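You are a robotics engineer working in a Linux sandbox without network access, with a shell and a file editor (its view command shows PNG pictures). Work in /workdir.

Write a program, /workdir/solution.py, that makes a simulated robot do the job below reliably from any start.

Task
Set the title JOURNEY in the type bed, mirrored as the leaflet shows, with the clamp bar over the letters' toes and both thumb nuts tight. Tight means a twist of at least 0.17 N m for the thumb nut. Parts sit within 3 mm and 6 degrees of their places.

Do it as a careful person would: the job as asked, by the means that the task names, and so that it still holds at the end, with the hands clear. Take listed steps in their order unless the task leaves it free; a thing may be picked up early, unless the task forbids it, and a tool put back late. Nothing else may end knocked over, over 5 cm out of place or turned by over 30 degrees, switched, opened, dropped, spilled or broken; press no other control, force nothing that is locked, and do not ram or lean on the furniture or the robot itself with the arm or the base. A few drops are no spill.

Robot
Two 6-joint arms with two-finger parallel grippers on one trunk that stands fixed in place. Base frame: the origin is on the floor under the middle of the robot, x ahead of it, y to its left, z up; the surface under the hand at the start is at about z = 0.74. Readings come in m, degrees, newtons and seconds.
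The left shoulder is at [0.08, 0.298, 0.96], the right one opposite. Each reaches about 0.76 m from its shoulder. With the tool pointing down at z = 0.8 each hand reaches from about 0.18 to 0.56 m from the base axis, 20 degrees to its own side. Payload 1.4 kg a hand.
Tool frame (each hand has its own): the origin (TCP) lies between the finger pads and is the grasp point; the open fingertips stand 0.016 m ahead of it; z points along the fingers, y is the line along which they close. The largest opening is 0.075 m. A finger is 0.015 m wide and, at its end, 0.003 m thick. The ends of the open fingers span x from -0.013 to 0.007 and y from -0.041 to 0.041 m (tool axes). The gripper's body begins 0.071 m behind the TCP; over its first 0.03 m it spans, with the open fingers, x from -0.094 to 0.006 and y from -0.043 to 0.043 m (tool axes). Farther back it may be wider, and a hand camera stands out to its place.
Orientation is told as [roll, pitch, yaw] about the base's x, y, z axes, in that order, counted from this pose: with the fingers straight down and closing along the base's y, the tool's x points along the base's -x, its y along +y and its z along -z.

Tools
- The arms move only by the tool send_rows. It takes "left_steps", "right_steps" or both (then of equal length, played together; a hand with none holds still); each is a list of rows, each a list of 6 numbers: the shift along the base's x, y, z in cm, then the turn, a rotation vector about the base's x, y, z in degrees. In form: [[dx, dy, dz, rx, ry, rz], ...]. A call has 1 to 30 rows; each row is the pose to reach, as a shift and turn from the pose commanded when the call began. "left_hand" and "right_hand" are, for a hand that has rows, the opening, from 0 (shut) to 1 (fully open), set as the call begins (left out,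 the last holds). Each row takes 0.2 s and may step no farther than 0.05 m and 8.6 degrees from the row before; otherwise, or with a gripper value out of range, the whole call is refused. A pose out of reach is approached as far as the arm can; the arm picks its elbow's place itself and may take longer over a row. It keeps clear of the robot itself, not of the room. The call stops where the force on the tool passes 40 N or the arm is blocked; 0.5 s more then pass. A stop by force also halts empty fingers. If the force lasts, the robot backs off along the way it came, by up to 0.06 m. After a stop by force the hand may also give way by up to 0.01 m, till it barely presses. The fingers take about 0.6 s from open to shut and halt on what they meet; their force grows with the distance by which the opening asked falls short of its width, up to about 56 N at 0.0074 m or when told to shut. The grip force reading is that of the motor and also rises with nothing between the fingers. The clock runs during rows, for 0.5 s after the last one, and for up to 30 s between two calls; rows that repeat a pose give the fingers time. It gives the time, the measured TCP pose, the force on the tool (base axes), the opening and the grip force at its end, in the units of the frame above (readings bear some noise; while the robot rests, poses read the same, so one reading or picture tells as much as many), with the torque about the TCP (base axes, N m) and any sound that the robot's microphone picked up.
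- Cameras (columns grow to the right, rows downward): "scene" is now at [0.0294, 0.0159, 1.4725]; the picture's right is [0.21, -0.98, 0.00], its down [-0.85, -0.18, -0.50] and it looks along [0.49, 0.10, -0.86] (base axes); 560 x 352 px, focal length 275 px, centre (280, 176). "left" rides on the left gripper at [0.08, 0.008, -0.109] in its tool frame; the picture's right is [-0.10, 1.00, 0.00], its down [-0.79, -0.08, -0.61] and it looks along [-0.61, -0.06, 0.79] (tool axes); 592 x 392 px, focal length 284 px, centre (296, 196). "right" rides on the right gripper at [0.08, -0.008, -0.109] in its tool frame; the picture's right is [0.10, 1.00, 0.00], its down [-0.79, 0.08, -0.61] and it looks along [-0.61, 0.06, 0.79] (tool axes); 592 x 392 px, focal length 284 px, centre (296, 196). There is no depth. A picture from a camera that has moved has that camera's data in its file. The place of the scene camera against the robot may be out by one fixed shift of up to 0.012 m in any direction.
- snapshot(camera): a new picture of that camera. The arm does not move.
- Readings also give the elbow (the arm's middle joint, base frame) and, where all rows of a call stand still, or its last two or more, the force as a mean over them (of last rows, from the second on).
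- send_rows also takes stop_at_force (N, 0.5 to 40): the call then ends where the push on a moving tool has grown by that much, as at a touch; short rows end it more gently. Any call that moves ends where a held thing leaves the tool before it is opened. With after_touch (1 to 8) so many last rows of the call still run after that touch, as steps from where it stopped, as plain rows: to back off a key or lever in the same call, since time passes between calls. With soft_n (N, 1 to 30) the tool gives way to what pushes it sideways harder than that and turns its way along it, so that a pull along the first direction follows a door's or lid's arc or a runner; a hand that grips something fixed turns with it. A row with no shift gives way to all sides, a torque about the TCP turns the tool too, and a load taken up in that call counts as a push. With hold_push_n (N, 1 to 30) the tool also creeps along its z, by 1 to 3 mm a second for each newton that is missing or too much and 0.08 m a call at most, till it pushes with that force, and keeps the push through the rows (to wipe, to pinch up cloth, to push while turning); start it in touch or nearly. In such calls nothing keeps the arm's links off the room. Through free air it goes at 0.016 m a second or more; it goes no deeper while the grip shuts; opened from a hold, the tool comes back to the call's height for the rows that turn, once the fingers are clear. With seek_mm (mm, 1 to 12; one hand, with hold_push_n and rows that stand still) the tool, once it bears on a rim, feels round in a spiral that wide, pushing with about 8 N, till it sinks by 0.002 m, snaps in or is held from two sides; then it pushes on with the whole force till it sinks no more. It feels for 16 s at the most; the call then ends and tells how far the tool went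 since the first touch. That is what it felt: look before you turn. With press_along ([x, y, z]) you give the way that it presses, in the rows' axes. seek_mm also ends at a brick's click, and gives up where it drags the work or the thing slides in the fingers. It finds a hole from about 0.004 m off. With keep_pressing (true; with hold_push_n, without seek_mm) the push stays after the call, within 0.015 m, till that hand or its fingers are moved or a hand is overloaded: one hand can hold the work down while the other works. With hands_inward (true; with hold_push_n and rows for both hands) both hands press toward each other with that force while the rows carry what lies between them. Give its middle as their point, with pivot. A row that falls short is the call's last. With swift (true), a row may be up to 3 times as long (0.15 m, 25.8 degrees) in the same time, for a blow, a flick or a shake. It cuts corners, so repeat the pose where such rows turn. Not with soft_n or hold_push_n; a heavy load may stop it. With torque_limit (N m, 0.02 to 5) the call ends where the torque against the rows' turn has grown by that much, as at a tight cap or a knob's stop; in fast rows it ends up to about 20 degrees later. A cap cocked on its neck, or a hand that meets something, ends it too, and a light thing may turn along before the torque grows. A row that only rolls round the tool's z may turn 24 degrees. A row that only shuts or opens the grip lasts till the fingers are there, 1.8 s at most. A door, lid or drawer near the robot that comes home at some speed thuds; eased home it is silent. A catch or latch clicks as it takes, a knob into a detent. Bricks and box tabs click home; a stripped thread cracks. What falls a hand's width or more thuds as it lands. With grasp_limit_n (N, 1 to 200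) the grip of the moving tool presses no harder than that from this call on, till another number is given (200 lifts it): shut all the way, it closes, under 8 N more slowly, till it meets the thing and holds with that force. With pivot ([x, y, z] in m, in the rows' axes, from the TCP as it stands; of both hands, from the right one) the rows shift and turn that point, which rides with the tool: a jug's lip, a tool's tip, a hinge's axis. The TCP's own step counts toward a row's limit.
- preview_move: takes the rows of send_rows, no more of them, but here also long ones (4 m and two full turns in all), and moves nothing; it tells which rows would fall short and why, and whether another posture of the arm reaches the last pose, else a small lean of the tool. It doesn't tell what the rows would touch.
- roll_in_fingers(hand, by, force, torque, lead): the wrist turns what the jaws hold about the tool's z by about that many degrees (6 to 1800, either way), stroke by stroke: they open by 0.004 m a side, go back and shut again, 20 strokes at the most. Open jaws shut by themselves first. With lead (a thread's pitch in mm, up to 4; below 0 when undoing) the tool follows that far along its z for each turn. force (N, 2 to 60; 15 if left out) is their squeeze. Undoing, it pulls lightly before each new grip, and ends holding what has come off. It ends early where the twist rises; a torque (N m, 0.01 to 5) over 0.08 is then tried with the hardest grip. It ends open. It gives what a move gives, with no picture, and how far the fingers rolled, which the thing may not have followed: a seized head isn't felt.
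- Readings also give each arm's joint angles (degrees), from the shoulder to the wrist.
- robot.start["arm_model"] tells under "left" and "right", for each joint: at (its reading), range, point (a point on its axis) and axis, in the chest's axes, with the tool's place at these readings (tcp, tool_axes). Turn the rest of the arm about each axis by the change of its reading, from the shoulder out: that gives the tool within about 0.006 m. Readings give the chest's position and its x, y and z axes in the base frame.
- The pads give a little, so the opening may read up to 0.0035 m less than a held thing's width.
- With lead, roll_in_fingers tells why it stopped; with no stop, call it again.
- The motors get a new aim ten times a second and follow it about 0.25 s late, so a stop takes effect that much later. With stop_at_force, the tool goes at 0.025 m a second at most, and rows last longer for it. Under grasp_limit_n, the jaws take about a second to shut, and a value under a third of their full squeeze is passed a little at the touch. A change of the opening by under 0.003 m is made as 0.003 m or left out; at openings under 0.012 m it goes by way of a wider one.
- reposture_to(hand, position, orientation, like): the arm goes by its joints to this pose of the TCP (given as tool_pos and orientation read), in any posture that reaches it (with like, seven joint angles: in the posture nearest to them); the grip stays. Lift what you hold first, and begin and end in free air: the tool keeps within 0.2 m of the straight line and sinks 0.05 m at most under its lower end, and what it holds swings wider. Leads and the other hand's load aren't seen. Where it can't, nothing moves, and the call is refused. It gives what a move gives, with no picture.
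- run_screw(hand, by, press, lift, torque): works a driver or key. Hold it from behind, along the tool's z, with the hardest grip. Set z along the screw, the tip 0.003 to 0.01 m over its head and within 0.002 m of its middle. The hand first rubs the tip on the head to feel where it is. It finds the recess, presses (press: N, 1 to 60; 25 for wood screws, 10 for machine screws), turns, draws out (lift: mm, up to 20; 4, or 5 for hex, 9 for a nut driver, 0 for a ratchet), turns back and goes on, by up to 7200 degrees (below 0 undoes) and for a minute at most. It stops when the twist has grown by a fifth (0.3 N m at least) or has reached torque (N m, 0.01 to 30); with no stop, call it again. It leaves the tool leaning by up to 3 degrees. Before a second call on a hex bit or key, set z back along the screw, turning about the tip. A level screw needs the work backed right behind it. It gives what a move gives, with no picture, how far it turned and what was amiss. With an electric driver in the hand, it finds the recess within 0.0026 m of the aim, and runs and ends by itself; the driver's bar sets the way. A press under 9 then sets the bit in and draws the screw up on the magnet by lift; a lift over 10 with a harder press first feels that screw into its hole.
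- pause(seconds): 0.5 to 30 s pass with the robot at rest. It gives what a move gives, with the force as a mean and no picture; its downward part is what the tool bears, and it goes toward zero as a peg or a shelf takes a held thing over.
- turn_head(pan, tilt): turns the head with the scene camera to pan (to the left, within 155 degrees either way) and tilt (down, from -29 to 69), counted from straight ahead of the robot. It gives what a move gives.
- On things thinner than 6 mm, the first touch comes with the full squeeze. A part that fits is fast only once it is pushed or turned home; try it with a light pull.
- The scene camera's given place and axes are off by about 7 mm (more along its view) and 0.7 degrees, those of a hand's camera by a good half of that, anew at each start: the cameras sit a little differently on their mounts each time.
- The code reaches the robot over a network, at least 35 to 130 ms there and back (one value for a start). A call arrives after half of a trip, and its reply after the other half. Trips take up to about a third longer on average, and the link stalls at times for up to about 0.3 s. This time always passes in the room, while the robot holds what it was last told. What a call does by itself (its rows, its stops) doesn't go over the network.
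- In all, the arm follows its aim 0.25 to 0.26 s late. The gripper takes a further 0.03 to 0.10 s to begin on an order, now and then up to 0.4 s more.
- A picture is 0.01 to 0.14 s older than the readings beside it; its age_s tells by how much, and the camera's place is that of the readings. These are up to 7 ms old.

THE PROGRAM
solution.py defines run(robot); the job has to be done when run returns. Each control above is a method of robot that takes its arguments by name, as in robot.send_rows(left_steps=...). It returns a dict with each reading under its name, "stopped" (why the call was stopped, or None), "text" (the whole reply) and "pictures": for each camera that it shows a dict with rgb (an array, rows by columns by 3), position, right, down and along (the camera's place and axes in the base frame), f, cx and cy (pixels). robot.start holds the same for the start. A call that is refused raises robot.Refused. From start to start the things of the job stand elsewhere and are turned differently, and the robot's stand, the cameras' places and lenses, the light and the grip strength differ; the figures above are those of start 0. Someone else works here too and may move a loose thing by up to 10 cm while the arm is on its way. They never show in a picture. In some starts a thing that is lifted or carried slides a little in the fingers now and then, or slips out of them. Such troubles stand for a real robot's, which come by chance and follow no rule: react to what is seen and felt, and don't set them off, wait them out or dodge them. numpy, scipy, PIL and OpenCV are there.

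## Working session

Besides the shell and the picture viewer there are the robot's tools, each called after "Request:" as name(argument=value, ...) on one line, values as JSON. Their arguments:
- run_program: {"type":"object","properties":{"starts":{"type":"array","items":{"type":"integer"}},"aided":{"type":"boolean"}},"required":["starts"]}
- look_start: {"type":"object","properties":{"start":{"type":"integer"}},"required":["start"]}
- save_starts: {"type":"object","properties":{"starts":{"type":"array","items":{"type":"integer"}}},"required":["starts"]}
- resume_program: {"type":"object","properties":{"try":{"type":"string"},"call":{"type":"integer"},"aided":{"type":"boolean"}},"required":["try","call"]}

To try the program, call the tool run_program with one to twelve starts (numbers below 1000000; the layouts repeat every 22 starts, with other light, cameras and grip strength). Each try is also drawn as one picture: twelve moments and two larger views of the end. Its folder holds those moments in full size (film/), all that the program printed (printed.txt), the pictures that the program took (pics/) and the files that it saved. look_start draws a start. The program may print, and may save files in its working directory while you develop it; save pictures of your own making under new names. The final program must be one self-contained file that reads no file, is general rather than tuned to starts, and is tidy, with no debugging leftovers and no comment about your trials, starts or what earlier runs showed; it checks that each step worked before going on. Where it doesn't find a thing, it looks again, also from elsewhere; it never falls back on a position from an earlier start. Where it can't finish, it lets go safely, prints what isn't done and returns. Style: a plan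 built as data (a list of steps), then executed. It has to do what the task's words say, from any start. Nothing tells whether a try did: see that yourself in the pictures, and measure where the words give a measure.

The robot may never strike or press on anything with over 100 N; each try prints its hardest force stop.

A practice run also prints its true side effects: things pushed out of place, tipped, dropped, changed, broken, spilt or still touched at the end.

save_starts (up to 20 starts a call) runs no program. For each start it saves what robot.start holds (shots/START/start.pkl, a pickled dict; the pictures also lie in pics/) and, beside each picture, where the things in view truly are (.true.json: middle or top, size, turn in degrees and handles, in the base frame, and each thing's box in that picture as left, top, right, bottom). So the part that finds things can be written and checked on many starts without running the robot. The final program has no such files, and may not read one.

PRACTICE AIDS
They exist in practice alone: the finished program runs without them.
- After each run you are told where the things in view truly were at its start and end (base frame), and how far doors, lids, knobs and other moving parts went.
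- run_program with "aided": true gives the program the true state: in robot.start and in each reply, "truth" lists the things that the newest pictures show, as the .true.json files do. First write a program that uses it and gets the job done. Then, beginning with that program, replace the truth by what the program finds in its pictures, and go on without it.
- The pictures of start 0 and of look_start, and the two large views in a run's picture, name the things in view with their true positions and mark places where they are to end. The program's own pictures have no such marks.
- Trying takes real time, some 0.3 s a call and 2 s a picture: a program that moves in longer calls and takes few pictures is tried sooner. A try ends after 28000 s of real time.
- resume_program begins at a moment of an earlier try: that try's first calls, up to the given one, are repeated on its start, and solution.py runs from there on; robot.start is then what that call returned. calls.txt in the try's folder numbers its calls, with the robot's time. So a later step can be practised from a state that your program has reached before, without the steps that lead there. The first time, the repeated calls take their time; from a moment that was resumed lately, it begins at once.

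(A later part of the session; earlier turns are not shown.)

```bash
cd /workdir && cat src/j_handling.py src/k_steps.py
```

```text
# ---------------------------------------------------------------- taking things and putting them down

def take(bench, arm, thing, frame, grip):
    """Takes a thing and lifts it; gives False if at a close look it lies otherwise than was thought."""
    arm.travel(frame @ grip.tool @ move(z=-STANDOFF), gap=grip.width + OPENING)
    bench.look(arm, thing)
    now = min((other for other in bench.loose if other.name == thing.name),
              key=lambda other: length(other.middle - thing.middle), default=None)
    if now is None:
        return False
    turned, seen = min(((length(apart(alike, frame)[:3]), alike) for alike in now.alike_poses()), key=lambda p: p[0])
    tool = seen @ grip.tool
    if turned > 12 or length(now.middle - thing.middle) > 12 or arm.slack(tool) < -2:
        return False
    arm.reach(tool @ move(z=-22), 1.5)
    arm.reach(tool)
    bench.loose.remove(now)
    bench.lost.append(now.middle)
    arm.shut(grip.width)
    arm.load = Thing(thing.name, inv(grip.tool))
    arm.shift(np.r_[0, 0, 0, 0, 0, 36], 12)
    bench.see_load(arm.view(), arm)
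    bench.lost.pop()
    return True


def put_down(bench, arm, frame):
    name = arm.load.name
    tool = frame @ inv(arm.load.pose)
    arm.travel(move(z=20) @ tool)
    arm.reach(move(z=0.5) @ tool, 1.5)
    arm.let_go()
    bench.loose.append(Thing(name, laid_flat(name, frame)[0], SURE))


def fetch(bench, name, goals):
    """Takes a thing so that it can go to one of these poses in the bed, turning it on the table first if need be."""
    arm = bench.use(arm_for(name))

    def goal_costs(grips):
        tools = bench.bed.pose @ np.array(goals)[:, None] @ grips.tool
        costs = sum(bench.strain(arm, tools, grips.width + opening, thing) for opening in (OPENING, -3))
        return costs / 2 + unfitness(name, np.array(goals)[:, None] @ grips.tool, grips)

    for _ in range(10):
        thing = bench.find(arm, name)
        frame, grip, drop = plan_grip(bench, arm, thing, goal_costs(grips_on(thing.name)).min(0))
        if take(bench, arm, thing, frame, grip):
            if drop is None:
                return arm, goals[goal_costs(grip.pick(None)).argmin()]
            put_down(bench, arm, drop)
    raise Trouble(f"the {name} couldn't be taken the right way up")


def unfitness(name, tools, grips):
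    """What it costs to bring a part to its place with the tool at these poses in the bed's frame."""
    along, upright = np.abs(tools[..., 0, 1]), -tools[..., 2, 2]
    if name in LETTERS:
        return np.where(along < 0.1, 8 * (1 - upright), np.inf)
    if name == "bar":
        return 3 * (1 - along) + 8 * (1 - upright)
    return np.where((upright > 0.999) & (np.abs(grips.tool[..., 0, 3]) < 0.5), 1 - along, np.inf)


def held_at(bench, arm):
    """The held part's pose in the bed's frame."""
    return inv(bench.bed.pose) @ arm.tool @ arm.load.pose


def tool_for(bench, arm, frame):
    return bench.bed.pose @ frame @ inv(arm.load.pose)


def hover(bench, arm, goal):
    """Brings the held part to a pose in the bed's frame, going by pictures that show them both."""
    if length(apart(held_at(bench, arm), goal)[3:]) > 30:
        arm.travel(tool_for(bench, arm, goal))
    for _ in range(5):
        arm.reach(tool_for(bench, arm, goal), 2)
        view = arm.view()
        bench.see_load(view, arm)
        if not bench.see_bed(view, arm):
            bench.find_bed(arm)
            arm.travel(tool_for(bench, arm, goal))
            continue
        miss = apart(held_at(bench, arm), goal)
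        if length(miss[3:]) < 3 and length(miss[:3]) < 2:
            return
    raise Trouble(f"the {arm.load.name} couldn't be lined up with the bed")


def work(bench, arm, shifts, step=4):
    """Moves a hand's aim through these shifts along the bed's axes; the soft joints let the part feel its way."""
    aims = [arm.aim]
    for shift in shifts:
        aims += between(aims[-1], move(*bench.bed.pose[:3, :3] @ shift) @ arm.aim, step)
    arm.send(aims[1:] + aims[-1:])


def put_aside(bench, arm):
    """Puts the held thing down on the bare table."""
    arm.follow([arm.raised(arm.tool)], 15)
    name, frame = arm.load.name, arm.tool @ arm.load.pose
    place = bench.free_place(arm, arm.load)
    drops = np.array([resting(SHAPES[name], rz(turn) @ laid_flat(name, frame)[0], place, TABLE + 2)
                      for turn in range(0, 360, 15)])
    put_down(bench, arm, drops[bench.strain(arm, drops @ inv(arm.load.pose), FULL_GAP).argmin()])


def withdraw(bench, arm):
    """Eases a hand, puts down what it still holds, and brings it up clear of the table."""
    arm.rest()
    arm.ease()
    if arm.load and arm.gap > 8:
        put_aside(bench, arm)
    elif arm.load or arm.tool[2, 3] < TRAVEL_HEIGHT:
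        bench.lost += [arm.tool[:3, 3]] if arm.load else []
        arm.let_go()


def recover(bench):
    for arm in bench.arms.values():
        for _ in range(3):
            try:
                withdraw(bench, arm)
                break
            except (Trouble, bench.robot.Refused) as trouble:
                print(f"Withdrawing: {trouble}.")

# ---------------------------------------------------------------- the steps of the job

def get_bearings(bench):
    """Finds the bed and the boards, and learns each arm's errors by looking at the bed from many sides."""
    for arm in bench.arms.values():
        arm.place_camera(bench.robot.start["pictures"][arm.side])
    picture = bench.scene_picture()
    bench.overview = Overview(picture, move())
    if not bench.overview.things or bench.overview.things[0].name != "bed":
        raise Trouble("the type bed is not to be seen")
    bench.bed, sightings = bench.overview.things[0], []
    rough = bench.bed.pose
    for side in SIDES:
        arm, been, seen = bench.use(side), [], 0
        while seen < 6:
            if len(been) - seen > 3:
                raise Trouble(f"the {side} camera doesn't find the type bed")
            tools = np.concatenate([bench.viewpoints(arm, [bench.bed.middle], distance) for distance in (220, 260)])
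            joints = inverse(side, tools) * (1, 1, 1, 1, 1, 0.4)
            best = (np.min([length(joints - other) for other in been], 0) if been else
                    np.abs(tools[:, :3, 1] @ rough[:3, 0]) - tools[:, 2, 2]).argmax()
            been.append(joints[best])
            arm.travel(tools[best], gap=FULL_GAP)
            view = arm.view()
            fit = sight_bed(view, arm.tool, bench.bed.pose, 24 if seen else 60, (0,) if sightings else (0, 180))
            if fit.score > BED_SEEN:
                rough = rough @ rz(180 * (fit.pose[:3, 0] @ rough[:3, 0] < 0))
                seen += 1
                sightings.append(Sighting(arm, view, fit))
                arm.place_camera(view.picture)
                bench.bed.pose, misfits = reconcile(list(bench.arms.values()), sightings, rough)
    if np.sort(misfits)[-3] > 6:
        raise Trouble("the sightings of the type bed don't agree")
    bench.bed_home, bench.scene_error = bench.bed.pose, bench.bed.pose @ inv(rough)
    bench.overview = Overview(picture, bench.scene_error)
    bench.boards = [thing for thing in bench.overview.things if thing.name in BOARDS]


def take_stock(bench):
    """Looks at everything that lies on either side of the bed."""
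    spots = bench.overview.spots
    for side in ("right", "left"):
        bench.survey(bench.use(side), spots[SIDES[side] * (spots[:, 1] - bench.bed.middle[1]) > 0])


def slot(name):
    """A letter's place in the bed's frame, in the row that runs from right to left."""
    before = sum(WIDTHS[other] for other in TITLE[:TITLE.index(name)])
    return move(sum(map(WIDTHS.get, TITLE)) / 2 - before - WIDTHS[name] / 2, REAR - 1 - HALF_DEPTH, FLOOR)


NUTS = {"first nut": 1, "second nut": -1}
PLACES = {**{name: slot(name) for name in TITLE}, "bar": move(0, STUD_Y, LEDGE_TOP + 0.3),
          **{key: move(end * STUD_X, STUD_Y, LEDGE_TOP + 0.3 + BAR_THICKNESS) for key, end in NUTS.items()}}


def working_strain(bench, beds):
    """What it costs the arms to reach the row, the bar's knob and the studs with the bed at these poses."""
    def best(side, tools):
        tools = beds[:, None] @ np.array(tools)
        return np.minimum((bench.arms[side].strain(tools) + squeeze(ahead_of_body(hand_points(tools, 40)), 15)).min(1), 50)

    total = sum(best("left", [slot(name) @ move(z=14) @ rz(turn) @ DOWN @ ry(-nod) @ move(z=-TIP)
                              for turn in (0, 180) for nod in (0, 10, 20, 30)]) for name in "JRY") / 2
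    for x, turn in itertools.product((-STUD_X, STUD_X), (0, 60, 120)):
        total += best("right", [move(x, STUD_Y, 46) @ rz(turn + half) @ DOWN for half in (0, 180)]) / 3
    return total


def sweeping_cost(bench, shifts):
    """What it costs to slide the bed by these shifts, for the things that it would meet."""
    rim = at(bench.bed.pose, bench.bed.shape.points[bench.bed.shape.points[:, 2] == FEET][::2] + (0, 0, 6))
    swept = rim + (shifts[:, None] * np.linspace(0, 1, 13)[:, None])[:, :, None]
    costs = np.zeros(len(shifts))
    for thing in bench.boards + bench.loose:
        clear = thing.distance(swept).min(-1)
        costs += np.maximum(0, np.minimum(clear[:, 0], 10) - clear.min(1)) * (0.2 if thing.name in LETTERS else 0.6)
    return costs


def slide_bed(bench, shift, handle, grips):
    """Slides the bed over the table by one of these grips on a handle, given in the bed's frame."""
    def costs(arm):
        tools = bench.bed.pose @ handle @ grips.tool
        leads = move(*shift + 45 * unit(shift)) @ tools
        return (bench.strain(arm, tools, grips.width + OPENING) + grips.cost + arm.strain(move(*shift) @ tools)
                + np.minimum(squeeze(ahead_of_body(hand_points(leads, 10)), 15), 4)
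                + length(np.cross(unit(shift), tools[:, :3, 3] - bench.bed.middle)[:, 2:]) / 25)

    side = min(SIDES, key=lambda side: costs(bench.arms[side]).min())
    arm = bench.use(side)
    if np.isinf(costs(arm).min()):
        raise Trouble("neither hand can get a grip on the type bed")
    grip = grips.pick(costs(arm).argmin())
    arm.travel(bench.bed.pose @ handle @ grip.tool @ move(z=-STANDOFF), gap=grip.width + OPENING)
    if not bench.see_bed(arm.view(), arm):
        bench.find_bed(arm)
        raise Trouble("the type bed isn't where it was")
    tool = bench.bed.pose @ handle @ grip.tool
    arm.reach(tool @ move(z=-22), 1.5)
    arm.reach(tool)
    arm.shut(grip.width, 200)
    bench.bed.pose = level(move(*arm.drag(shift)) @ bench.bed.pose, TABLE)
    arm.let_go()
    bench.find_bed(arm)


def bring_bed_near(bench):
    """Draws the bed to where both arms can work on it."""
    shifts = disc(240, 15)
    for _ in range(4):
        strains = working_strain(bench, np.array([move(*shift) @ bench.bed.pose for shift in shifts]))
        here = strains[length(shifts).argmin()]
        fair = strains <= here
        costs = strains[fair] + sweeping_cost(bench, shifts[fair]) + length(shifts[fair]) / 100
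        if here < costs.min() + 1:
            return
        slide_bed(bench, shifts[fair][costs.argmin()], move(), grips_on("bed"))


def room_for(bench, name):
    """Between which x a letter's middle can lie, given the fences and the letters already set."""
    def edges(names, side):
        return [bench.parts[other].pose[0, 3] + side * WIDTHS[other] / 2 for other in names if other in bench.parts]

    before, after = TITLE.split(name)
    return (max([-POCKET_END] + edges(after, 1)) + WIDTHS[name] / 2,
            min([POCKET_END] + edges(before, -1)) - WIDTHS[name] / 2)


def see_part(bench, view, key):
    """The pose in the bed's frame that a part shows near where it was thought to be, and how sure that is."""
    part = bench.parts[key]
    others = [thing for other, thing in zip(bench.parts, bench.mounted) if other != key]
    trust = belief(3, (3, 3, 1.5)) if key in WIDTHS else belief(3, (0.7, 0.7, 4))
    shifts = disc(4, 1) if key in WIDTHS else disc(1, 1, range(-8, 5))
    fit = view.behind(others + [bench.bed]).search(part.shape, [bench.bed.pose @ part.pose], shifts, trust, 1,
                                                   (2, 2, 1.5, 1, 1))[0]
    return inv(bench.bed.pose) @ fit.pose, fit.score


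def sits(bench, view, key):
    """Whether a part shows in its place, or for a nut on its way down there; if so, its pose is brought up to date."""
    seen, score = see_part(bench, view, key)
    if key in WIDTHS:
        miss = apart(seen @ move(z=FACE), PLACES[key] @ move(z=FACE))
        fine = length(miss[:3]) < 7 and (np.abs(miss[3:]) < (4, 2.8, 4)).all()
        seated = level(seen @ move(z=FACE), FLOOR)
    else:
        miss = apart(seen, PLACES[key])
        fine = tilt(seen) < 5 and length(miss[3:5]) < 3 and miss[5] < (3 if key == "bar" else 9.5)
        seated = move(z=miss[5]) @ PLACES[key]
    if fine and score > DOUBTFUL:
        bench.parts[key].pose = seated
    return fine and score > DOUBTFUL


def inspect(bench, arm, keys, from_here=True):
    """Makes sure that these parts sit in their places; those that no picture shows so count as loose again."""
    def views():
        if from_here and bench.see_bed(view := arm.view(), arm):
            yield view
        yield from bench.views_of_bed(arm, np.mean([PLACES[key][:3, 3] for key in keys], 0), 190)

    doubts = 0
    for view in itertools.islice(views(), 3):
        keys = [key for key in keys if not sits(bench, view, key)]
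        doubts += 1
        if not keys:
            return
    if not doubts:
        raise Trouble("the type bed is not to be seen")
    for key in keys:
        part = bench.parts.pop(key)
        bench.loose.append(Thing(part.name, bench.bed.pose @ part.pose, SURE))
    raise Trouble(f"not in place: {', '.join(keys)}")


def leave(bench, arm, key, frame):
    """Lets go of the held part, which is to be at this pose in the bed's frame, and checks that it is."""
    bench.parts[key] = Thing(arm.load.name, frame)
    arm.ease(2)
    arm.let_go()
    inspect(bench, arm, [key])


def set_letter(bench, name, toward):
    """Lowers a letter beside its place and snugs it into the corner, toward one end of the row or neither."""
    if "bar" in bench.parts:
        lift_bar_off(bench)
    arm, goal = fetch(bench, name, [PLACES[name]])
    low, high = room_for(bench, name)
    toward *= high - low > 7
    entry = move({1: high - 3.5, 0: (low + high) / 2, -1: low + 3.5}[toward] - goal[0, 3], -1.5) @ goal
    hover(bench, arm, move(z=32) @ entry)
    arm.reach(tool_for(bench, arm, move(z=(13 if toward else 24)) @ entry), 0.8)
    drop = FLOOR + 5 - held_at(bench, arm)[2, 3]
    work(bench, arm, [(0, 0, drop), (12 * toward, 0, drop), (7 * toward, 11, drop), (6 * toward, 6, drop - 9)])
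    held = held_at(bench, arm)
    if held[2, 3] > FLOOR + 8:
        raise Trouble(f"the {name} doesn't go down into the bed")
    leave(bench, arm, name, move(held[0, 3] - goal[0, 3], 0.5) @ goal)


def check_parts(bench):
    inspect(bench, bench.use("right"), list(bench.parts), from_here=False)


def spiral(radius, turns):
    """Points along a widening spiral, eight to a turn."""
    angles = np.arange(1, 8 * turns + 1) * np.pi / 4
    return np.c_[np.cos(angles), np.sin(angles)] * radius * angles[:, None] / angles[-1]


def caught(bench, arm):
    """Whether the held part is on a stud, so that it can't be pushed from side to side."""
    arm.ease(-1)
    places = []
    for shift in (11, -22, 11):
        work(bench, arm, [(0, shift, 0)], 6)
        places.append(arm.read[:2, 3])
    return length(places[0] - places[1]) < 7


def thread_on(bench, name, goals):
    """Fetches the bar or a nut and feels with its holes for the studs till it sinks; gives the arm that holds it."""
    arm, goal = fetch(bench, name, [move(z=STUD_TOP - goal[2, 3]) @ goal for goal in goals])
    hover(bench, arm, move(z=18) @ goal)
    for radius in (7, 7, 9, 11):
        hover(bench, arm, move(z=7) @ goal)
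        arm.reach(tool_for(bench, arm, move(z=4) @ goal), 0.6, 8)
        work(bench, arm, [(0, 0, -10)], 2)
        arm.ease(1.5)
        work(bench, arm, [(x, y, 0) for x, y in spiral(radius, 3)] + [(0, 0, 0), (0, 0, -9)], 6)
        miss = apart(held_at(bench, arm), goal)
        if length(miss[3:5]) < 4.5 and (miss[5] < -8 or caught(bench, arm)):
            return arm
        arm.follow([move(z=16) @ arm.tool], 8)
    raise Trouble(f"the {name} doesn't go onto the studs")


def lay_bar(bench):
    arm = thread_on(bench, "bar", [PLACES["bar"] @ rz(turn) for turn in (0, 180)])
    work(bench, arm, [(0, 0, LEDGE_TOP - 7 - held_at(bench, arm)[2, 3])], 3)
    if held_at(bench, arm)[2, 3] > LEDGE_TOP + 6:
        raise Trouble("the bar doesn't go down onto the toes")
    leave(bench, arm, "bar", PLACES["bar"])


def lift_bar_off(bench):
    if any(key in bench.parts for key in NUTS):
        raise Trouble("the bar is held down by a nut")
    bench.loose.append(Thing("bar", bench.bed.pose @ bench.parts.pop("bar").pose, SURE))
    arm, _ = fetch(bench, "bar", [move(z=STUD_TOP) @ PLACES["bar"] @ rz(turn) for turn in (0, 180)])
    put_aside(bench, arm)


def put_nut(bench, key):
    arm = thread_on(bench, "nut", [PLACES[key] @ rz(turn) for turn in range(0, 360, 15)])
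    leave(bench, arm, key, move(z=5) @ PLACES[key])


def sweep_round(bench, arm, key):
    """The longest clockwise sweep of the hand round a nut, as poses in the bed's frame."""
    tools = np.array([PLACES[key] @ move(z=9 + TIP) @ rz(-turn) @ DOWN for turn in np.arange(0, 720, 7.5)])
    points = hand_points(bench.bed.pose @ tools, 2 * NUT_RADIUS + OPENING)
    runs, count = ndimage.label((arm.slack(bench.bed.pose @ tools) > 4) & (ahead_of_body(points) > 6))
    if np.bincount(runs, minlength=2)[1:].max() < 8:
        raise Trouble(f"the hand has no room to turn the {key}")
    return tools[runs == 1 + np.bincount(runs)[1:].argmax()]


def twist_home(arm, tool):
    """Turns a nut in small steps with the hardest grip; tells whether it holds against more than the twist asked."""
    arm.follow([tool @ rz(-5)])
    arm.reach(tool @ rz(-5))
    friction = max(0, np.mean([arm.twist(2.5) for _ in range(2)]))
    arm.shut(2 * NUT_RADIUS, 200)
    torques = [arm.twist(2.5) - friction]
    while len(torques) < 14 and min(torques[-2:]) < 1.9 * TIGHT:
        torques.append(arm.twist(2.5) - friction)
    arm.ease()
    arm.loosen()
    return np.sort(torques)[-3:].mean() > 1.4 * TIGHT


def tighten(bench, key):
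    """Spins a nut down stroke by stroke till it stops the hand, then twists it tight."""
    arm = bench.use("right")
    sweep = sweep_round(bench, arm, key)
    arm.travel(bench.bed.pose @ sweep[0] @ move(z=-STANDOFF), gap=2 * NUT_RADIUS + OPENING)
    inspect(bench, arm, [key])
    tools = bench.bed.pose @ sweep
    arm.travel(tools[0] @ move(z=-20))
    arm.reach(tools[0])
    for _ in range(480 // len(tools)):
        arm.shut(2 * NUT_RADIUS)
        free = arm.follow(move(z=-2) @ tools, torque_limit=0.12)
        arm.loosen()
        if not free:
            middle = len(tools) // 2 - 2
            if twist_home(arm, tools[middle]):
                break
            arm.follow(tools[middle::-1])
        else:
            arm.follow(tools[::-1])
    else:
        raise Trouble(f"the {key} doesn't come tight")
    arm.back_off()
    inspect(bench, arm, [key])
    if bench.parts[key].pose[2, 3] > PLACES[key][2, 3] + 3:
        raise Trouble(f"the {key} is stuck before it is down on the bar")


def clear_hands(bench):
    bench.use(None)


class Step(typing.NamedTuple):
    aim: str
    action: typing.Callable
    details: tuple = ()
    part: str = None        # what the step adds to the bed; it is due again if that is later found out of place


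PLAN = [
    Step("find the type bed", get_bearings),
    Step("find the parts", take_stock),
    Step("draw the bed within reach", bring_bed_near),
    *(Step(f"set the {name}", set_letter, (name, toward), name)
      for name, toward in zip("JOURYEN", (1, 1, 1, 1, -1, -1, 0))),
    Step("check the row", check_parts),
    Step("lay the clamp bar", lay_bar, (), "bar"),
    Step("check the row under the bar", check_parts),
    *(step for key in NUTS for step in (Step(f"put on the {key}", put_nut, (key,), key),
                                        Step(f"tighten the {key}", tighten, (key,), key))),
    Step("check the whole", check_parts),
    Step("take the hands away", clear_hands),
]
ATTEMPTS = 6


def run(robot):
    bench, finished, tries = Bench(robot), set(), collections.Counter()
    while due := [step for step in PLAN if step not in finished]:
        step = due[0]
        tries[step] += 1
        if tries[step] > ATTEMPTS:
            print("Not done:", "; ".join(step.aim for step in due))
            return
        try:
            step.action(bench, *step.details)
            finished.add(step)
        except (Trouble, robot.Refused) as trouble:
            print(f"Trying to {step.aim}: {trouble}.")
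            recover(bench)
            finished = {step for step in finished if step.part in (None, *bench.parts)}
    print("Done.")
```

```bash
cd /workdir && cat src/c_vision.py src/g_finding.py
```

```text
# ---------------------------------------------------------------- fitting models to a picture

def sample(image, pixels, how=cv2.INTER_LINEAR):
    pixels = np.asarray(pixels, np.float32)
    if pixels.size == 0:
        return np.zeros(pixels.shape[:-1] + image.shape[2:], image.dtype)
    values = cv2.remap(image, pixels.reshape(len(pixels), -1, 2), None, how)
    return values.reshape(pixels.shape[:-1] + image.shape[2:])


class View:
    """A picture, the pose of its camera, and a mask of the pixels that nothing known covers."""

    def __init__(self, picture, camera):
        self.picture, self.camera, self.eye = picture, camera, camera[:3, 3]
        self.f, self.centre = picture["f"], np.array([picture["cx"], picture["cy"]]) - 0.5
        self.colour = cv2.GaussianBlur(np.asarray(picture["rgb"], np.float32) + 25, (0, 0), 0.7)
        self.free = np.pad(np.ones(np.subtract(self.colour.shape[:2], 4), np.uint8), 2)
        self.screens = []

    def pixels(self, points):
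        local = (points - self.eye) @ self.camera[:3, :3]
        return local[..., :2] / np.maximum(local[..., 2:], 1) * self.f + self.centre

    def on_plane(self, pixel, height):
        ray = self.camera[:3, :3] @ np.r_[(pixel - self.centre) / self.f, 1]
        return self.eye + ray * (height - self.eye[2]) / min(ray[2], -1e-3)

    def shows(self, points):
        return sample(self.free, self.pixels(points), cv2.INTER_NEAREST) > 0

    def has(self, place, radius):
        """Whether all round a place is in view, near enough and from steeply enough above."""
        ring = place + radius * np.array([(1, 0, 0), (-1, 0, 0), (0, 1, 0), (0, -1, 0)])
        return self.shows(ring).all() and unit(self.eye - place)[2] > 0.55 and length(self.eye - place) < 340

    def cover(self, points, rim=2):
        hull = cv2.convexHull(np.clip(np.round(self.pixels(points)), -3000, 3000).astype(np.int32))
        cv2.fillConvexPoly(self.free, hull, 0)
        cv2.polylines(self.free, [hull], True, 0, 2 * rim)

    def without(self, things):
        """The same view with these things masked out."""
        other = View(self.picture, self.camera)
        other.free = self.free.copy()
        for thing in things:
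            for part in np.split(thing.shape.corners, [8]) if thing.name == "bar" else [thing.shape.corners]:
                other.cover(at(thing.pose, part))
        return other

    def behind(self, things):
        """The same view, in which models lose the edges that these things hide."""
        other = copy.copy(self)
        other.screens, other.edge_maps = things, self.edge_maps
        return other

    def warmth(self):
        """About 0 on the table and on ink, 0.5 on wood, 1 on brass."""
        return np.log(self.colour[..., 0] / self.colour[..., 2])

    def edge_maps(self):
        """For eight directions, how near each pixel lies to an edge that runs across that direction."""
        dx, dy = (cv2.Sobel(np.log(self.colour), -1, *order, scale=1 / 8) for order in ((1, 0), (0, 1)))
        xx, xy, yy = (dx * dx).sum(2), (dx * dy).sum(2), (dy * dy).sum(2)
        strength = (xx + yy) / (xx + yy + 0.06 ** 2) * cv2.erode(self.free, np.ones((3, 3)))
        maps = []
        for turn in np.arange(8) * np.pi / 8:
            c, s = math.cos(turn), math.sin(turn)
            share = (xx * c * c + 2 * xy * c * s + yy * s * s) / (xx + yy + 1e-9)
            near = cv2.blur(cv2.dilate((strength * share ** 6).astype(np.float32), np.ones((3, 3))), (5, 5))
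            maps.append(np.where(self.free, near, 0.2))
        return np.array(maps)

    def edges_of(self, shape, frame):
        points, tangents = shape.seen_from(at(inv(frame), self.eye))
        points, tangents = at(frame, points), tangents @ frame[:3, :3].T
        shown = ~np.any([thing.hides(points, self.eye) for thing in self.screens], 0)
        return (points[shown], tangents[shown]) if self.screens and shown.any() else (points, tangents)

    def probe(self, points, tangents, reach):
        """For model edge points: their normals in the picture, the way to the best edge there, and its weight."""
        pixels = self.pixels(points)
        along = unit(self.pixels(points + 0.1 * tangents) - pixels)
        normals = np.c_[-along[:, 1], along[:, 0]]
        steps = np.arange(-math.ceil(2.2 * reach) - 1, math.ceil(2.2 * reach) + 1.01, 0.5)
        rungs = pixels[:, None] + steps[None, :, None] * normals[:, None]
        profile = sum(sample(self.colour, rungs + k * along[:, None]) for k in (-1.3, 0, 1.3)) / 3
        slope = length(profile[:, 2:] - profile[:, :-2]) * sample(self.free, rungs[:, 1:-1], cv2.INTER_NEAREST)
        before, here, after = slope[:, :-2], slope[:, 1:-1], slope[:, 2:]
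        peak = (here > before) & (here >= after) & (before > 0) & (after > 0)
        offsets = steps[2:-2] + peak * 0.25 * (before - after) / np.minimum(before - 2 * here + after, -1e-6)
        contrast = (here / np.maximum(profile[:, 2:-2].mean(2), 1)) ** 2
        weights = peak * contrast / (contrast + 0.06 ** 2) * np.exp(-0.5 * (offsets / reach) ** 2)
        best = np.arange(len(points)), weights.argmax(1)
        return normals, offsets[best], weights[best]

    def fit(self, shape, frame, trust, reaches=(3, 2, 2, 1.5, 1, 1), expected=None):
        """Pulls a model onto the picture's edges; trust tells how firmly it is held near the expected pose."""
        expected = frame if expected is None else expected
        for reach in reaches:
            points, tangents = self.edges_of(shape, frame)
            shown = self.shows(points)
            if shown.sum() < 12:
                return Fit(frame, 0.0, 0.0, 0.0, trust)
            points = points[shown]
            normals, offsets, weights = self.probe(points, tangents[shown], reach)
            local = (points - self.eye) @ self.camera[:3, :3]
            pull = np.c_[normals, -(normals * local[:, :2]).sum(1) / local[:, 2]] * self.f / local[:, 2:]
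            pull = pull @ self.camera[:3, :3].T
            jacobian = np.c_[np.radians(np.cross(points - frame[:3, 3], pull)), pull]
            drift, misfit = trust @ apart(frame, expected), 0
            for _ in range(3):
                weighted = jacobian.T * (weights / (0.7 * reach) ** 2 / (1 + (misfit / (0.5 * reach)) ** 2))
                change = np.linalg.solve(weighted @ jacobian + trust, weighted @ offsets - drift)
                misfit = offsets - jacobian @ change
            frame = nudge(frame, change)
        hits = self.pixels(points) + offsets[:, None] * normals
        shares = 5 / np.exp(-spatial.distance.cdist(hits, hits, "sqeuclidean") / 8).sum(1)
        return Fit(frame, np.average(weights, weights=shares), (weights - 0.4) @ shares, shown.mean(),
                   weighted @ jacobian)

    def scan(self, shape, frame, shifts, most=120):
        """The shift that lays a model best on the picture's edges: the shifted pose and a rough score."""
        points, tangents = self.edges_of(shape, frame)
        along = self.pixels(points + 0.1 * tangents) - self.pixels(points)
        bins = np.round(np.arctan2(along[:, 1], along[:, 0]) / np.pi * 8 + 4).astype(int) % 8
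        rarity = np.bincount(bins, minlength=8)[bins] ** -0.5
        chosen = np.searchsorted(np.cumsum(rarity) / rarity.sum(), (np.arange(most) + 0.5) / most)
        axes = self.camera[:3, :3]
        x, y, z = (((points[chosen] - self.eye) @ axes).T[:, None].astype(np.float32)
                   + (shifts @ axes).T[..., None].astype(np.float32))
        scale = np.float32(self.f) / np.maximum(z, 1)
        height, width = self.free.shape
        columns = np.clip(x * scale + np.float32(self.centre[0] + 0.5), 0, width - 1).astype(np.int32)
        rows = np.clip(y * scale + np.float32(self.centre[1] + 0.5), 0, height - 1).astype(np.int32)
        scores = self.edge_maps.take((bins[chosen] * height + rows) * width + columns).mean(1)
        return move(*shifts[scores.argmax()]) @ frame, scores.max()

    def search(self, shape, frames, shifts, trust, keep, reaches=(4, 3, 2, 2, 1.5, 1, 1)):
        """Scans every guess and fits the most promising ones; the best fit comes first."""
        rough = sorted((self.scan(shape, frame, shifts) for frame in frames), key=lambda pair: -pair[1])
        return ranked(self.fit(shape, frame, trust, reaches) for frame, _ in rough[:keep])

    def ink_match(self, glyph, frame):
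        """How well the dark, pale pattern on a letter's face agrees with a glyph, from -1 to 1."""
        points = at(frame, glyph.grid)
        shown = self.shows(points)
        if shown.mean() < 0.6:
            return 0.0
        colour = sample(self.colour, self.pixels(points[shown]))
        return float(np.nan_to_num(np.corrcoef(glyph.ink[shown], colour[:, 2] - 1.5 * colour[:, 0])[0, 1]))


class Fit(typing.NamedTuple):
    pose: np.ndarray
    score: float            # how well the model's edges lie on the picture's, from 0 to 1
    evidence: float         # pixels of edge explained, less those expected in vain; tells rival fits apart
    shown: float
    information: np.ndarray


def ranked(fits):
    return sorted(fits, key=lambda fit: -fit.evidence)

# ---------------------------------------------------------------- finding things in a hand camera's picture

FLAT = belief((0.5, 0.5, 4), (8, 8, 2))         # how well the pose of a thing is known that lies flat
ASKEW = belief(6, 4)
SURE = 0.72                                     # the score from which a fit is believed
WINDOW = np.insert(np.moveaxis(np.mgrid[-11:12, -11:12], 0, -1).reshape(-1, 2) * 1.5, 2, 0, 1)
GLYPH_TURNS = list(itertools.product(WIDTHS, range(0, 360, 10)))


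@functools.cache
def glyph_templates():
    """For each letter and turn: which points of the window lie on its face, and the pattern of ink there."""
    faces, patterns = [], []
    for name, turn in GLYPH_TURNS:
        points = at(rz(-turn), WINDOW)[:, :2]
        face = (np.abs(points) < (WIDTHS[name] / 2 - 0.5, HALF_DEPTH - 0.5)).all(1)
        ink = SHAPES[name].glyph.inked(points)
        faces.append(face)
        patterns.append(unit(face * (ink - ink[face].mean())))
    return np.array(faces, np.float32).T, np.array(patterns, np.float32).T


def laid_flat(name, frame):
    """The nearest pose in which this thing can rest on a level top, and how many degrees away that is."""
    upwards = np.array([rest[2, :3] for rest in RESTS[name]])
    if name == "nut":
        upwards = np.c_[np.outer(length(upwards[:, :2]), unit(frame[2, :2])), upwards[:, 2]]
    upward = frame[:3, :3] @ upwards[(upwards @ frame[2, :3]).argmax()]
    off = math.degrees(math.acos(min(1.0, upward[2])))
    middle = move(*at(frame, SHAPES[name].middle))
    return middle @ lean(math.degrees(math.atan2(upward[1], upward[0])), -off) @ inv(middle) @ frame, off


class Finder:
    """Looks for the loose things in one view, given the flat things that they may lie on."""

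    def __init__(self, view, flat_things, overview, thorough=False):
        self.view, self.flat, self.overview, self.thorough = view, flat_things, overview, thorough

    def cells(self):
        cells = np.insert(np.moveaxis(np.mgrid[-130:131, -130:131], 0, -1) * 2.0 + self.view.eye[:2], 2, 0, -1)
        cells[..., 2] = ndimage.uniform_filter(floor_at(cells, self.flat), 7) + 12
        return cells

    def peaks(self, mask, radius, least):
        """Places over the table at which a disc of this radius is well filled by the mask, the fullest first."""
        kernel = round_kernel(radius // 2).astype(np.float32)
        filled = sample(mask.astype(np.float32) * self.view.free, self.view.pixels(self.cells))
        filled *= (self.overview.room_at(self.cells) > 0) & (self.cells[..., 0] > 205)
        filled = cv2.GaussianBlur(cv2.filter2D(filled, -1, kernel / kernel.sum()), (0, 0), 2)
        tops = (filled == ndimage.maximum_filter(filled, 11)) & (filled > least)
        spots = self.cells[tops][np.argsort(-filled[tops])]
        return [spot for spot in spots if self.view.has(spot, 9)]

    def grounded(self, name, frame):
        """Slides a pose along the line of sight until it rests on what is under it; also gives the trust in it."""
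        laid, off = laid_flat(name, frame)
        middle, corners = at(frame, SHAPES[name].middle), at(frame, SHAPES[name].corners)
        may_lean = self.thorough or np.ptp(floor_at(middle + (corners - middle) * 1.2, self.flat)) > 0
        frame, trust = (frame, ASKEW) if may_lean and off > (2 if name == "bar" else 9) else (laid, FLAT)
        middle, corners = at(frame, SHAPES[name].middle), at(frame, SHAPES[name].corners)
        lowest = corners[:, 2].min()
        bearing = middle + (corners - middle) * 0.3 if trust is FLAT else corners[corners[:, 2] < lowest + 3]
        drop = lowest - np.sort(floor_at(bearing, self.flat))[len(bearing) // 2]
        return move(*(middle - self.view.eye) * drop / (self.view.eye[2] - middle[2])) @ frame, trust

    def fitted(self, name, frame, trust, reaches=(2, 1.5, 1, 1)):
        shape = SHAPES[name]
        fit = self.view.fit(shape, frame, trust, reaches)
        read = shape.shows_glyph(at(inv(fit.pose), self.view.eye))
        ink = self.view.ink_match(shape.glyph, fit.pose) - 0.55 if read else 0
        unlikely = 0.06 * (laid_flat(name, fit.pose)[1] > 4)
        score = fit.score + 0.12 if name == "bar" else fit.score * min(1.0, fit.shown / 0.8) + 0.5 * ink
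        return Thing(name, fit.pose, score, fit.evidence * (1 - unlikely) + 120 * ink)

    def refined(self, name, frame):
        return self.fitted(name, *self.grounded(name, frame))

    def best_of(self, guesses, radius, keep):
        """Scans (name, pose) guesses, fits the most promising ones and gives the best two, refined."""
        shifts = disc(radius, 1.5)
        rough = []
        for name, frame in guesses:
            frame, trust = self.grounded(name, frame)
            rough.append((*self.view.scan(SHAPES[name], frame, shifts, 60), name, trust))
        rough.sort(key=lambda entry: -entry[1])
        fits = ranked(self.fitted(name, frame, trust, (3, 2, 2, 1.5, 1)) for frame, _, name, trust in rough[:keep])
        return ranked(self.refined(thing.name, thing.pose) for thing in fits[:2])

    def leans_at(self, spot):
        """How a thing there may lean on the edge of something flat."""
        around = disc(18, 3)
        heights = floor_at(spot + around, self.flat)
        uphill = (heights - heights.mean()) @ around
        return [lean(math.degrees(math.atan2(uphill[1], uphill[0])), -20)] if np.ptp(heights) > 3 else []

    def read_letter(self, spot):
        """The letters that may stand or lean face up about this spot, going by the pattern of ink."""
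        faces, patterns = glyph_templates()
        middles, guesses = disc(16.5, 1.5), []
        for leaning in [move()] + self.leans_at(spot):
            plane = move(*spot) @ leaning @ move(z=11)
            colour = sample(self.view.colour, self.view.pixels(at(plane, middles[:, None] + WINDOW)))
            ink = colour[..., 2] - 1.5 * colour[..., 0]
            ink -= ink.mean()
            match = ink @ patterns / np.sqrt(np.maximum(ink ** 2 @ faces - (ink @ faces) ** 2 / faces.sum(0), 1))
            names = []
            for index in np.argsort(-match.max(0))[:12]:
                name, turn = GLYPH_TURNS[index]
                if name not in names and len(names) < 3 and match[:, index].max() > 0.45:
                    names.append(name)
                    face = plane @ move(*middles[match[:, index].argmax()])
                    guesses += [(name, face @ rz(turn + flip) @ move(z=-FACE))
                                for flip in ((0, 180) if name in "ONS" else (0,))]
        return self.best_of(guesses, 3, 8)

    def tumbled(self, names, spot, rotations):
        guesses = [(name, move(*spot - at(rotation, SHAPES[name].middle)) @ rotation)
                   for name in names for rotation in rotations]
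        return self.best_of(guesses, 7.5, 8)

    def letter_at(self, spot):
        found = self.read_letter(spot)
        if not found or found[0].score < 0.85:
            leans = [move()] + ([lean(toward, 22) for toward in range(0, 360, 60)] if self.thorough else [])
            blocks = self.tumbled(["letter 20 wide"], spot, [leaning @ rz(turn) @ rest for leaning in leans
                                                             for turn in range(0, 360, 15) for rest in RESTS["J"][1:]])
            for block in blocks:
                found += [self.refined(name, self.as_width(block, name)) for name in UNREAD]
        return ranked(found)[0]

    @staticmethod
    def as_width(block, name):
        """The pose of a letter of another width that has the same upper side."""
        return block.pose @ move(round(block.pose[2, 0]) * (LETTERS[block.name] - LETTERS[name]) / 2)

    def nut_at(self, spot):
        askew = [rz(turn) @ ry(slope) for slope in (22, 48, 70, 90, 115, 155) for turn in range(0, 360, 20)]
        return ranked(self.tumbled(["nut"], spot, [move(), ry(180)]) + self.tumbled(["nut"], spot, askew))[0]

    def bar_at(self, knob):
        guesses = [move(*self.view.on_plane(self.view.pixels(knob), TABLE + height + 20)) @ rz(turn) @ ry(pitch)
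                   @ move(z=-20) for height, pitch in ((0, 0), (8, 0), (6, 4), (6, -4)) for turn in range(0, 180, 3)]
        return self.refined("bar", self.view.search(SHAPES["bar"], guesses, disc(4, 2), ASKEW, 4)[0].pose)

    def again(self, thing, others):
        """A known thing, looked for close to where it was."""
        finder = Finder(self.view.behind(others), self.flat, self.overview, self.thorough)
        return finder.best_of([(thing.name, thing.pose)], 7.5, 1)[0]

    def things(self, known):
        """Everything loose that shows in the view, apart from the known things."""
        red, green, _ = np.moveaxis(np.log(self.view.colour), -1, 0)
        knob = red - green > 0.6
        brass = (self.view.warmth > 1.05) & ~knob
        warm = (self.view.warmth > 0.33) & (self.view.free > 0)
        off_board = self.view.without([thing for thing in self.flat if thing.name in BOARDS]).free > 0
        dim = green < (np.percentile(green[warm & ~off_board], 65) - 0.3 if (warm & ~off_board).any() else 0)
        letter = np.where(off_board, warm, dim & ndimage.maximum_filter(warm, 7))
        letter &= ~ndimage.maximum_filter(knob | brass, 3)
        found = []
        for mask, radius, least, most, thing_at in ((knob, 8, 0.4, 1, self.bar_at), (brass, 12, 0.4, 4, self.nut_at),
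                                                    (letter, 12, 0.3, 14, self.letter_at)):
            for spot in self.peaks(mask & (self.view.without(known + found).free > 0), radius, least)[:most]:
                if all(thing.distance(spot) > 5 for thing in found if thing.score > SURE):
                    found.append(thing_at(spot))
        return found
```

```bash
cd /workdir && cat dev/hooks.py dev/tr.sh dev/ed.py dev/vw.py dev/st.py dev/sheet.py; ls runs | tail -20; cat src/e_calibration.py
```

```text
import pickle,time,traceback,os,builtins
np.set_printoptions(suppress=True,linewidth=200)
RESUME=None; STEPS=None
class Spy:
    def __init__(s,robot,n=0): s._r=robot; s.start=robot.start; s.Refused=robot.Refused; s.n=n; s.f=open('trace.txt','w'); s.truth=None
    def note(s,*a): builtins.print('   #',*a,file=s.f,flush=True)
    def __getattr__(s,name):
        fn=getattr(s._r,name)
        def call(**kw):
            short=' '.join(f'{len(v)}r{np.round(v[-1],2).tolist()}' if k.endswith('steps') else f'{k}={round(v,3) if isinstance(v,float) else v}' for k,v in kw.items())
            try: r=fn(**kw)
            except Exception as e:
                builtins.print('EXC',name,short,e,file=s.f,flush=True); raise
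            s.n+=1
            if name=='snapshot': s.truth=r.get('truth')
            side=kw.get('hand') or ('left' if 'left_steps' in kw else 'right')
            head=' | '.join(l for l in r.get('text','').split('\n') if l and not l.startswith(('left_','right_','time_s','chest','head pan','left joints','right joints')))[:420] if name!='snapshot' else ''
            builtins.print(s.n,name,short,*[r.get(side+k) for k in ('_tool_pos','_contact_force','_finger_gap') if side+k in r and name!='snapshot'],head,file=s.f,flush=True)
            return r
        return call
def print(*a):
    builtins.print(*a,f'[{SPY.n}]'); SPY.note('PRINT',*a)
def r1(x): return np.round(x,1).tolist()
def overlay(view,things,tag):
    s=2; im=cv2.resize((255*(np.asarray(view.picture['rgb'])/255.)**.8).astype(np.uint8),None,fx=s,fy=s,interpolation=cv2.INTER_CUBIC)
    for t in things:
        P,_=view.behind([o for o in things if o is not t]).edges_of(t.shape,t.pose)
        for u in view.pixels(P): cv2.circle(im,tuple(np.clip(np.round((u+.5)*s-.5),-9,2000).astype(int).tolist()),0,(0,255,0),-1)
        u=np.clip(view.pixels(t.middle),-999,999)
        if t.score: cv2.putText(im,t.name.replace('letter ','').replace(' wide','')+' %.2f'%t.score,(int(u[0]*s)-20,int(u[1]*s-20*s)),0,0.5,(255,0,255),1)
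    pickle.dump(dict(n=SPY.n,tag=tag,pic={**view.picture,'rgb':cv2.imencode('.png',np.asarray(view.picture['rgb']))[1]},cam=view.camera,free=np.packbits(view.free),things=[(t.name,t.pose,t.score) for t in things],truth=SPY.truth),open('views.pkl','ab'))
    cv2.putText(im,f'{SPY.n} {tag}',(5,25),0,.8,(255,255,0),2); cv2.imwrite(f'dbg_{SPY.n:04d}.jpg',im[...,::-1])
def true_near(p,kind=''):
    T=[t for t in SPY.truth or [] if kind in t['name']]
    if not T: return None
    return min(T,key=lambda t:length(np.array(t['centre'])*1000-p))
def wrap(owner,name,after):
    f=getattr(owner,name) if not isinstance(owner,dict) else owner[name]
    def g(*a,**k):
        r=f(*a,**k); after(r,*a,**k); return r
    if isinstance(owner,dict): owner[name]=g
    else: setattr(owner,name,g)
_search=View.search
def search(self,*a,**k):
    r=_search(self,*a,**k); View.last=r[0]; return r
View.search=search
def scene(b,arm): return b.flat+b.mounted+b.loose+([Thing(arm.load.name,arm.tool@arm.load.pose)] if arm.load else [])
def a_look(view,b,arm,focus=None,thorough=False):
    overlay(view,scene(b,arm),'look'); SPY.note('look',' '.join(f"{t.name.replace('letter ','').replace(' wide','')}:{t.score:.2f}@{t.middle.round().astype(int).tolist()}/{tilt(t.pose):.0f}" for t in b.loose if view.has(t.middle,5) or (focus and same_place(t,focus))))
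wrap(Bench,'look',a_look)
def a_bed(ok,b,view,arm,*a):
    overlay(view,scene(b,arm),'bed'); t=true_near(b.bed.middle,'bed')
    SPY.note('bed',ok,round(View.last.score,2),r1(b.bed.pose[:3,3]),round(heading(b.bed.pose),2),round(tilt(b.bed.pose),2),(t['centre'],t['yaw']) if t else '',
      ('load in bed',r1(apart(inv(b.bed.pose)@arm.tool@arm.load.pose,move()))) if arm.load else '')
wrap(Bench,'see_bed',a_bed)
_see_load=Bench.see_load
def see_load(b,view,arm):
    old=arm.load.pose
    try: _see_load(b,view,arm)
    finally:
        overlay(view,scene(b,arm),'load'); m=at(arm.tool@arm.load.pose,arm.load.shape.middle); t=true_near(m)
        c=move(*arm.load.shape.middle)
        SPY.note('load',arm.load.name,round(View.last.score,2),'change',r1(apart(arm.load.pose@c,old@c)),'gap',round(arm.gap,1),'z',round(m[2],1),t['centre'] if t else '')
Bench.see_load=see_load
wrap(globals(),'plan_grip',lambda r,b,arm,t,c: SPY.note('plan',t.name,r1(t.middle),'w',r[1].width,'tilt',round(180-tilt(r[0]@r[1].tool)),'grip',r1(r[1].tool[:3,3]),r1(r[1].tool[:3,2]),'drop',None if r[2] is None else r1(r[2][:3,3])))
wrap(globals(),'see_part',lambda r,b,view,key: (overlay(view,b.flat+[Thing(b.parts[key].name,b.bed.pose@r[0],r[1])],'part'),SPY.note('part',key,r1(apart(r[0]@move(z=FACE*(key in WIDTHS)),PLACES[key]@move(z=FACE*(key in WIDTHS)))),round(r[1],2))))
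wrap(Arm,'reach',lambda r,arm,goal,*a,**k: SPY.note('reach miss',r1(apart(arm.tool,goal)),'lag',r1(apart(arm.aim,arm.read))))
wrap(globals(),'work',lambda r,b,arm,*a: SPY.note('held',r1(apart(held_at(b,arm),rz(180*round(heading(held_at(b,arm))/180)))),'lag',r1(apart(arm.aim,arm.read))))
def save(b,i):
    keep=b.robot; b.robot=None
    for a in b.arms.values(): a.robot=None; a.reply={k:v for k,v in a.reply.items() if k!='pictures'}
    pickle.dump(to_plain(b),open(f'step{i:02d}_call{SPY.n}.pkl','wb'))
    b.robot=keep
    for a in b.arms.values(): a.robot=keep
def to_plain(o):
    if isinstance(o,(Bench,Arm,Thing,Overview)): return ('OBJ',type(o).__name__,{k:to_plain(v) for k,v in vars(o).items() if k!='view'})
    if isinstance(o,list): return [to_plain(x) for x in o]
    if isinstance(o,dict): return {k:to_plain(v) for k,v in o.items()}
    return o
def from_plain(o):
    if isinstance(o,tuple) and len(o)==3 and isinstance(o[0],str) and o[0]=='OBJ':
        x=object.__new__(globals()[o[1]]); vars(x).update(from_plain(o[2])); return x
    if isinstance(o,list): return [from_plain(x) for x in o]
    if isinstance(o,dict): return {k:from_plain(v) for k,v in o.items()}
    return o
wrap(globals(),'caught',lambda r,*a: SPY.note('caught',r))
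_run=run; _Bench=Bench
wrap(Arm,'twist',lambda r,arm,a: SPY.note('twist',round(r,2),'lag',r1(apart(arm.aim,arm.read)[:3]),'gap',round(arm.gap,1)))
def run(robot):
    global SPY,PLAN,Bench
    first=0
    if RESUME:
        first,n=int(os.path.basename(RESUME)[4:6]),int(RESUME.split('call')[1][:-4]); SPY=Spy(robot,n)
        b=from_plain(pickle.load(open(RESUME,'rb'))); b.robot=SPY
        for a in b.arms.values(): a.robot=SPY
    else: SPY=Spy(robot); b=Bench(SPY)
    def traced(i,step):
        def action(bench,*a):
            global Bench
            Bench=_Bench; save(b,i); SPY.note('STEP',i,step.aim); step.action(bench,*a)
        return step._replace(action=action)
    PLAN=[traced(i,s) for i,s in enumerate(PLAN) if i>=first and (STEPS is None or i in STEPS)]
    Bench=lambda r:b
    t0=time.time()
    try: _run(SPY)
    except Exception: print(traceback.format_exc()[-900:])
    Bench=_Bench; save(b,99)
    builtins.print('end; wall',round(time.time()-t0),'cpu',round(time.process_time()))
#!/bin/bash
# tr.sh run from to [grep -v pattern]
awk -v a=$2 -v b=$3 '/^[0-9]+ /{n=$1} n>=a && n<=b' /workdir/runs/$1/trace.txt | grep -v "${4:-snapshot}" | sed -E 's/\(\[0\.[0-9., -]+\], -?[0-9.]+\)//; s/send_rows //; s/; the commanded pose is now the measured one//' | cut -c1-${W:-190}
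def sub(path, old, new, count=1):
    path='/workdir/src/'+path
    s=open(path).read()
    assert s.count(old)>=1, (path, old)
    open(path,'w').write(s.replace(old,new,count))
def between(path, start, end, new):
    """replace from start (inclusive) up to end (exclusive)"""
    path='/workdir/src/'+path
    s=open(path).read()
    i=s.index(start); j=s.index(end,i+1) if end else len(s)
    open(path,'w').write(s[:i]+new+s[j:])
import sys,pickle,glob,time; sys.path.insert(0,'/workdir/dev')
from sol import *
np.set_printoptions(suppress=True,linewidth=200)
def views(run,tags=None):
    f=open(f'/workdir/runs/{run}/views.pkl','rb')
    while True:
        try: d=pickle.load(f)
        except EOFError: return
        if tags and d['tag'] not in tags: continue
        d['pic']['rgb']=cv2.imdecode(d['pic']['rgb'],1); v=View(d['pic'],d['cam']); v.free=np.unpackbits(d['free']).reshape(v.free.shape)
        d['things']=[Thing(*t) for t in d['things']]
        yield d,v
def r1(x): return np.round(x,1).tolist()
import sys,pickle,glob; sys.path.insert(0,'/workdir/dev')
from vw import *
import sol
def from_plain(o):
    if isinstance(o,tuple) and len(o)==3 and isinstance(o[0],str) and o[0]=='OBJ':
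        x=object.__new__(getattr(sol,o[1])); vars(x).update(from_plain(o[2])); return x
    if isinstance(o,list): return [from_plain(x) for x in o]
    if isinstance(o,dict): return {k:from_plain(v) for k,v in o.items()}
    return o
def bench_at(run,step,k=0):
    f=sorted(glob.glob(f'/workdir/runs/{run}/step{step:02d}_*.pkl'),key=lambda f:int(f.split('call')[1][:-4]))[k]
    return from_plain(pickle.load(open(f,'rb')))
import sys,cv2,numpy as np,glob
# sheet.py run n1 n2 ... [crop=x0,y0,x1,y1] [cols=3] [s=scale]
run=sys.argv[1]; o=dict(crop='292,130,892,580',cols='3',s='0.75'); ns=[]
for a in sys.argv[2:]:
    if '=' in a: k,v=a.split('='); o[k]=v
    else: ns.append(a)
x0,y0,x1,y1=map(int,o['crop'].split(',')); cols=int(o['cols']); ims=[]
for n in ns:
    im=cv2.imread(f'runs/{run}/dbg_{int(n):04d}.jpg')[y0:y1,x0:x1]
    im=cv2.resize(im,None,fx=float(o['s']),fy=float(o['s']),interpolation=cv2.INTER_AREA if float(o['s'])<1 else cv2.INTER_CUBIC); cv2.putText(im,n,(5,20),0,.7,(0,255,255),2); ims.append(im)
while len(ims)%cols: ims.append(ims[0]*0)
cv2.imwrite('/tmp/sheet.png',np.vstack([np.hstack(ims[i:i+cols]) for i in range(0,len(ims),cols)]))
015_start44
015_start52
016_start44
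017_start44
018_start44
018_start45
018_start46
018_start47
019_start44
020_start44
021_start44
022_start44
023_start44
024_start44
025_start67
025_start70
025_start71
025_start72
025_start73
025_start74
# ---------------------------------------------------------------- learning the arms' errors from the type bed

ZERO_SPREAD = np.array([1.3, 0.8, 1.0, 1.8, 1.8, 2.2])
BED_SEEN = 0.58


def sight_bed(view, tool, bed, radius, flips):
    """Finds the bed in a picture from a hand that may be tilted by some degrees against its readings."""
    wrist = move(*at(tool, (0, 0, -150)))
    leans = [move()] + [wrist @ lean(toward, 4) @ inv(wrist) for toward in range(0, 360, 60)]
    guesses = [error @ bed @ rz(flip + turn) for error in leans for flip in flips for turn in (-4, 0, 4)]
    return view.search(SHAPES["bed"], guesses, disc(radius, 3, range(-12, 13, 6)), belief(3, 15), 4 * len(flips))[0]


class Sighting:
    """The bed's pose against a hand's camera, with the joints' readings at that moment."""

    def __init__(self, arm, view, fit):
        self.arm, self.joints, self.seen = arm, inverse(arm.side, arm.read), inv(view.camera) @ fit.pose
        lever = np.eye(6)
        lever[3:, :3] = np.radians(np.cross(np.eye(3), fit.pose[:3, 3] - view.eye)).T
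        spread = 12 * np.linalg.inv(fit.information) + lever @ np.linalg.inv(belief(0.25, 1.3)) @ lever.T
        self.weight = np.linalg.inv(np.linalg.cholesky(spread))

    def misfit(self, zero, bed):
        return self.weight @ apart(forward(self.arm.side, self.joints + zero) @ self.arm.mount @ self.seen, bed)


def reconcile(arms, sightings, rough):
    """Sets the joint zeros that make all sightings agree; gives the bed's pose and each sighting's misfit."""
    def bed_at(values):
        return move(*values[:2]) @ rough @ rz(values[2])

    def misfits(values):
        zeros = dict(zip(arms, values[3:].reshape(-1, 6)))
        return np.concatenate([sighting.misfit(zeros[sighting.arm], bed_at(values)) for sighting in sightings]
                              + [zero / ZERO_SPREAD for zero in zeros.values()] + [values[:3] / (12, 12, 0.8)])

    best = optimize.least_squares(misfits, np.zeros(3 + 6 * len(arms)), loss="soft_l1", f_scale=2, max_nfev=20)
    for arm, zero in zip(arms, best.x[3:].reshape(-1, 6)):
        arm.zero = zero
    return bed_at(best.x), length(best.fun[:6 * len(sightings)].reshape(-1, 6))
```

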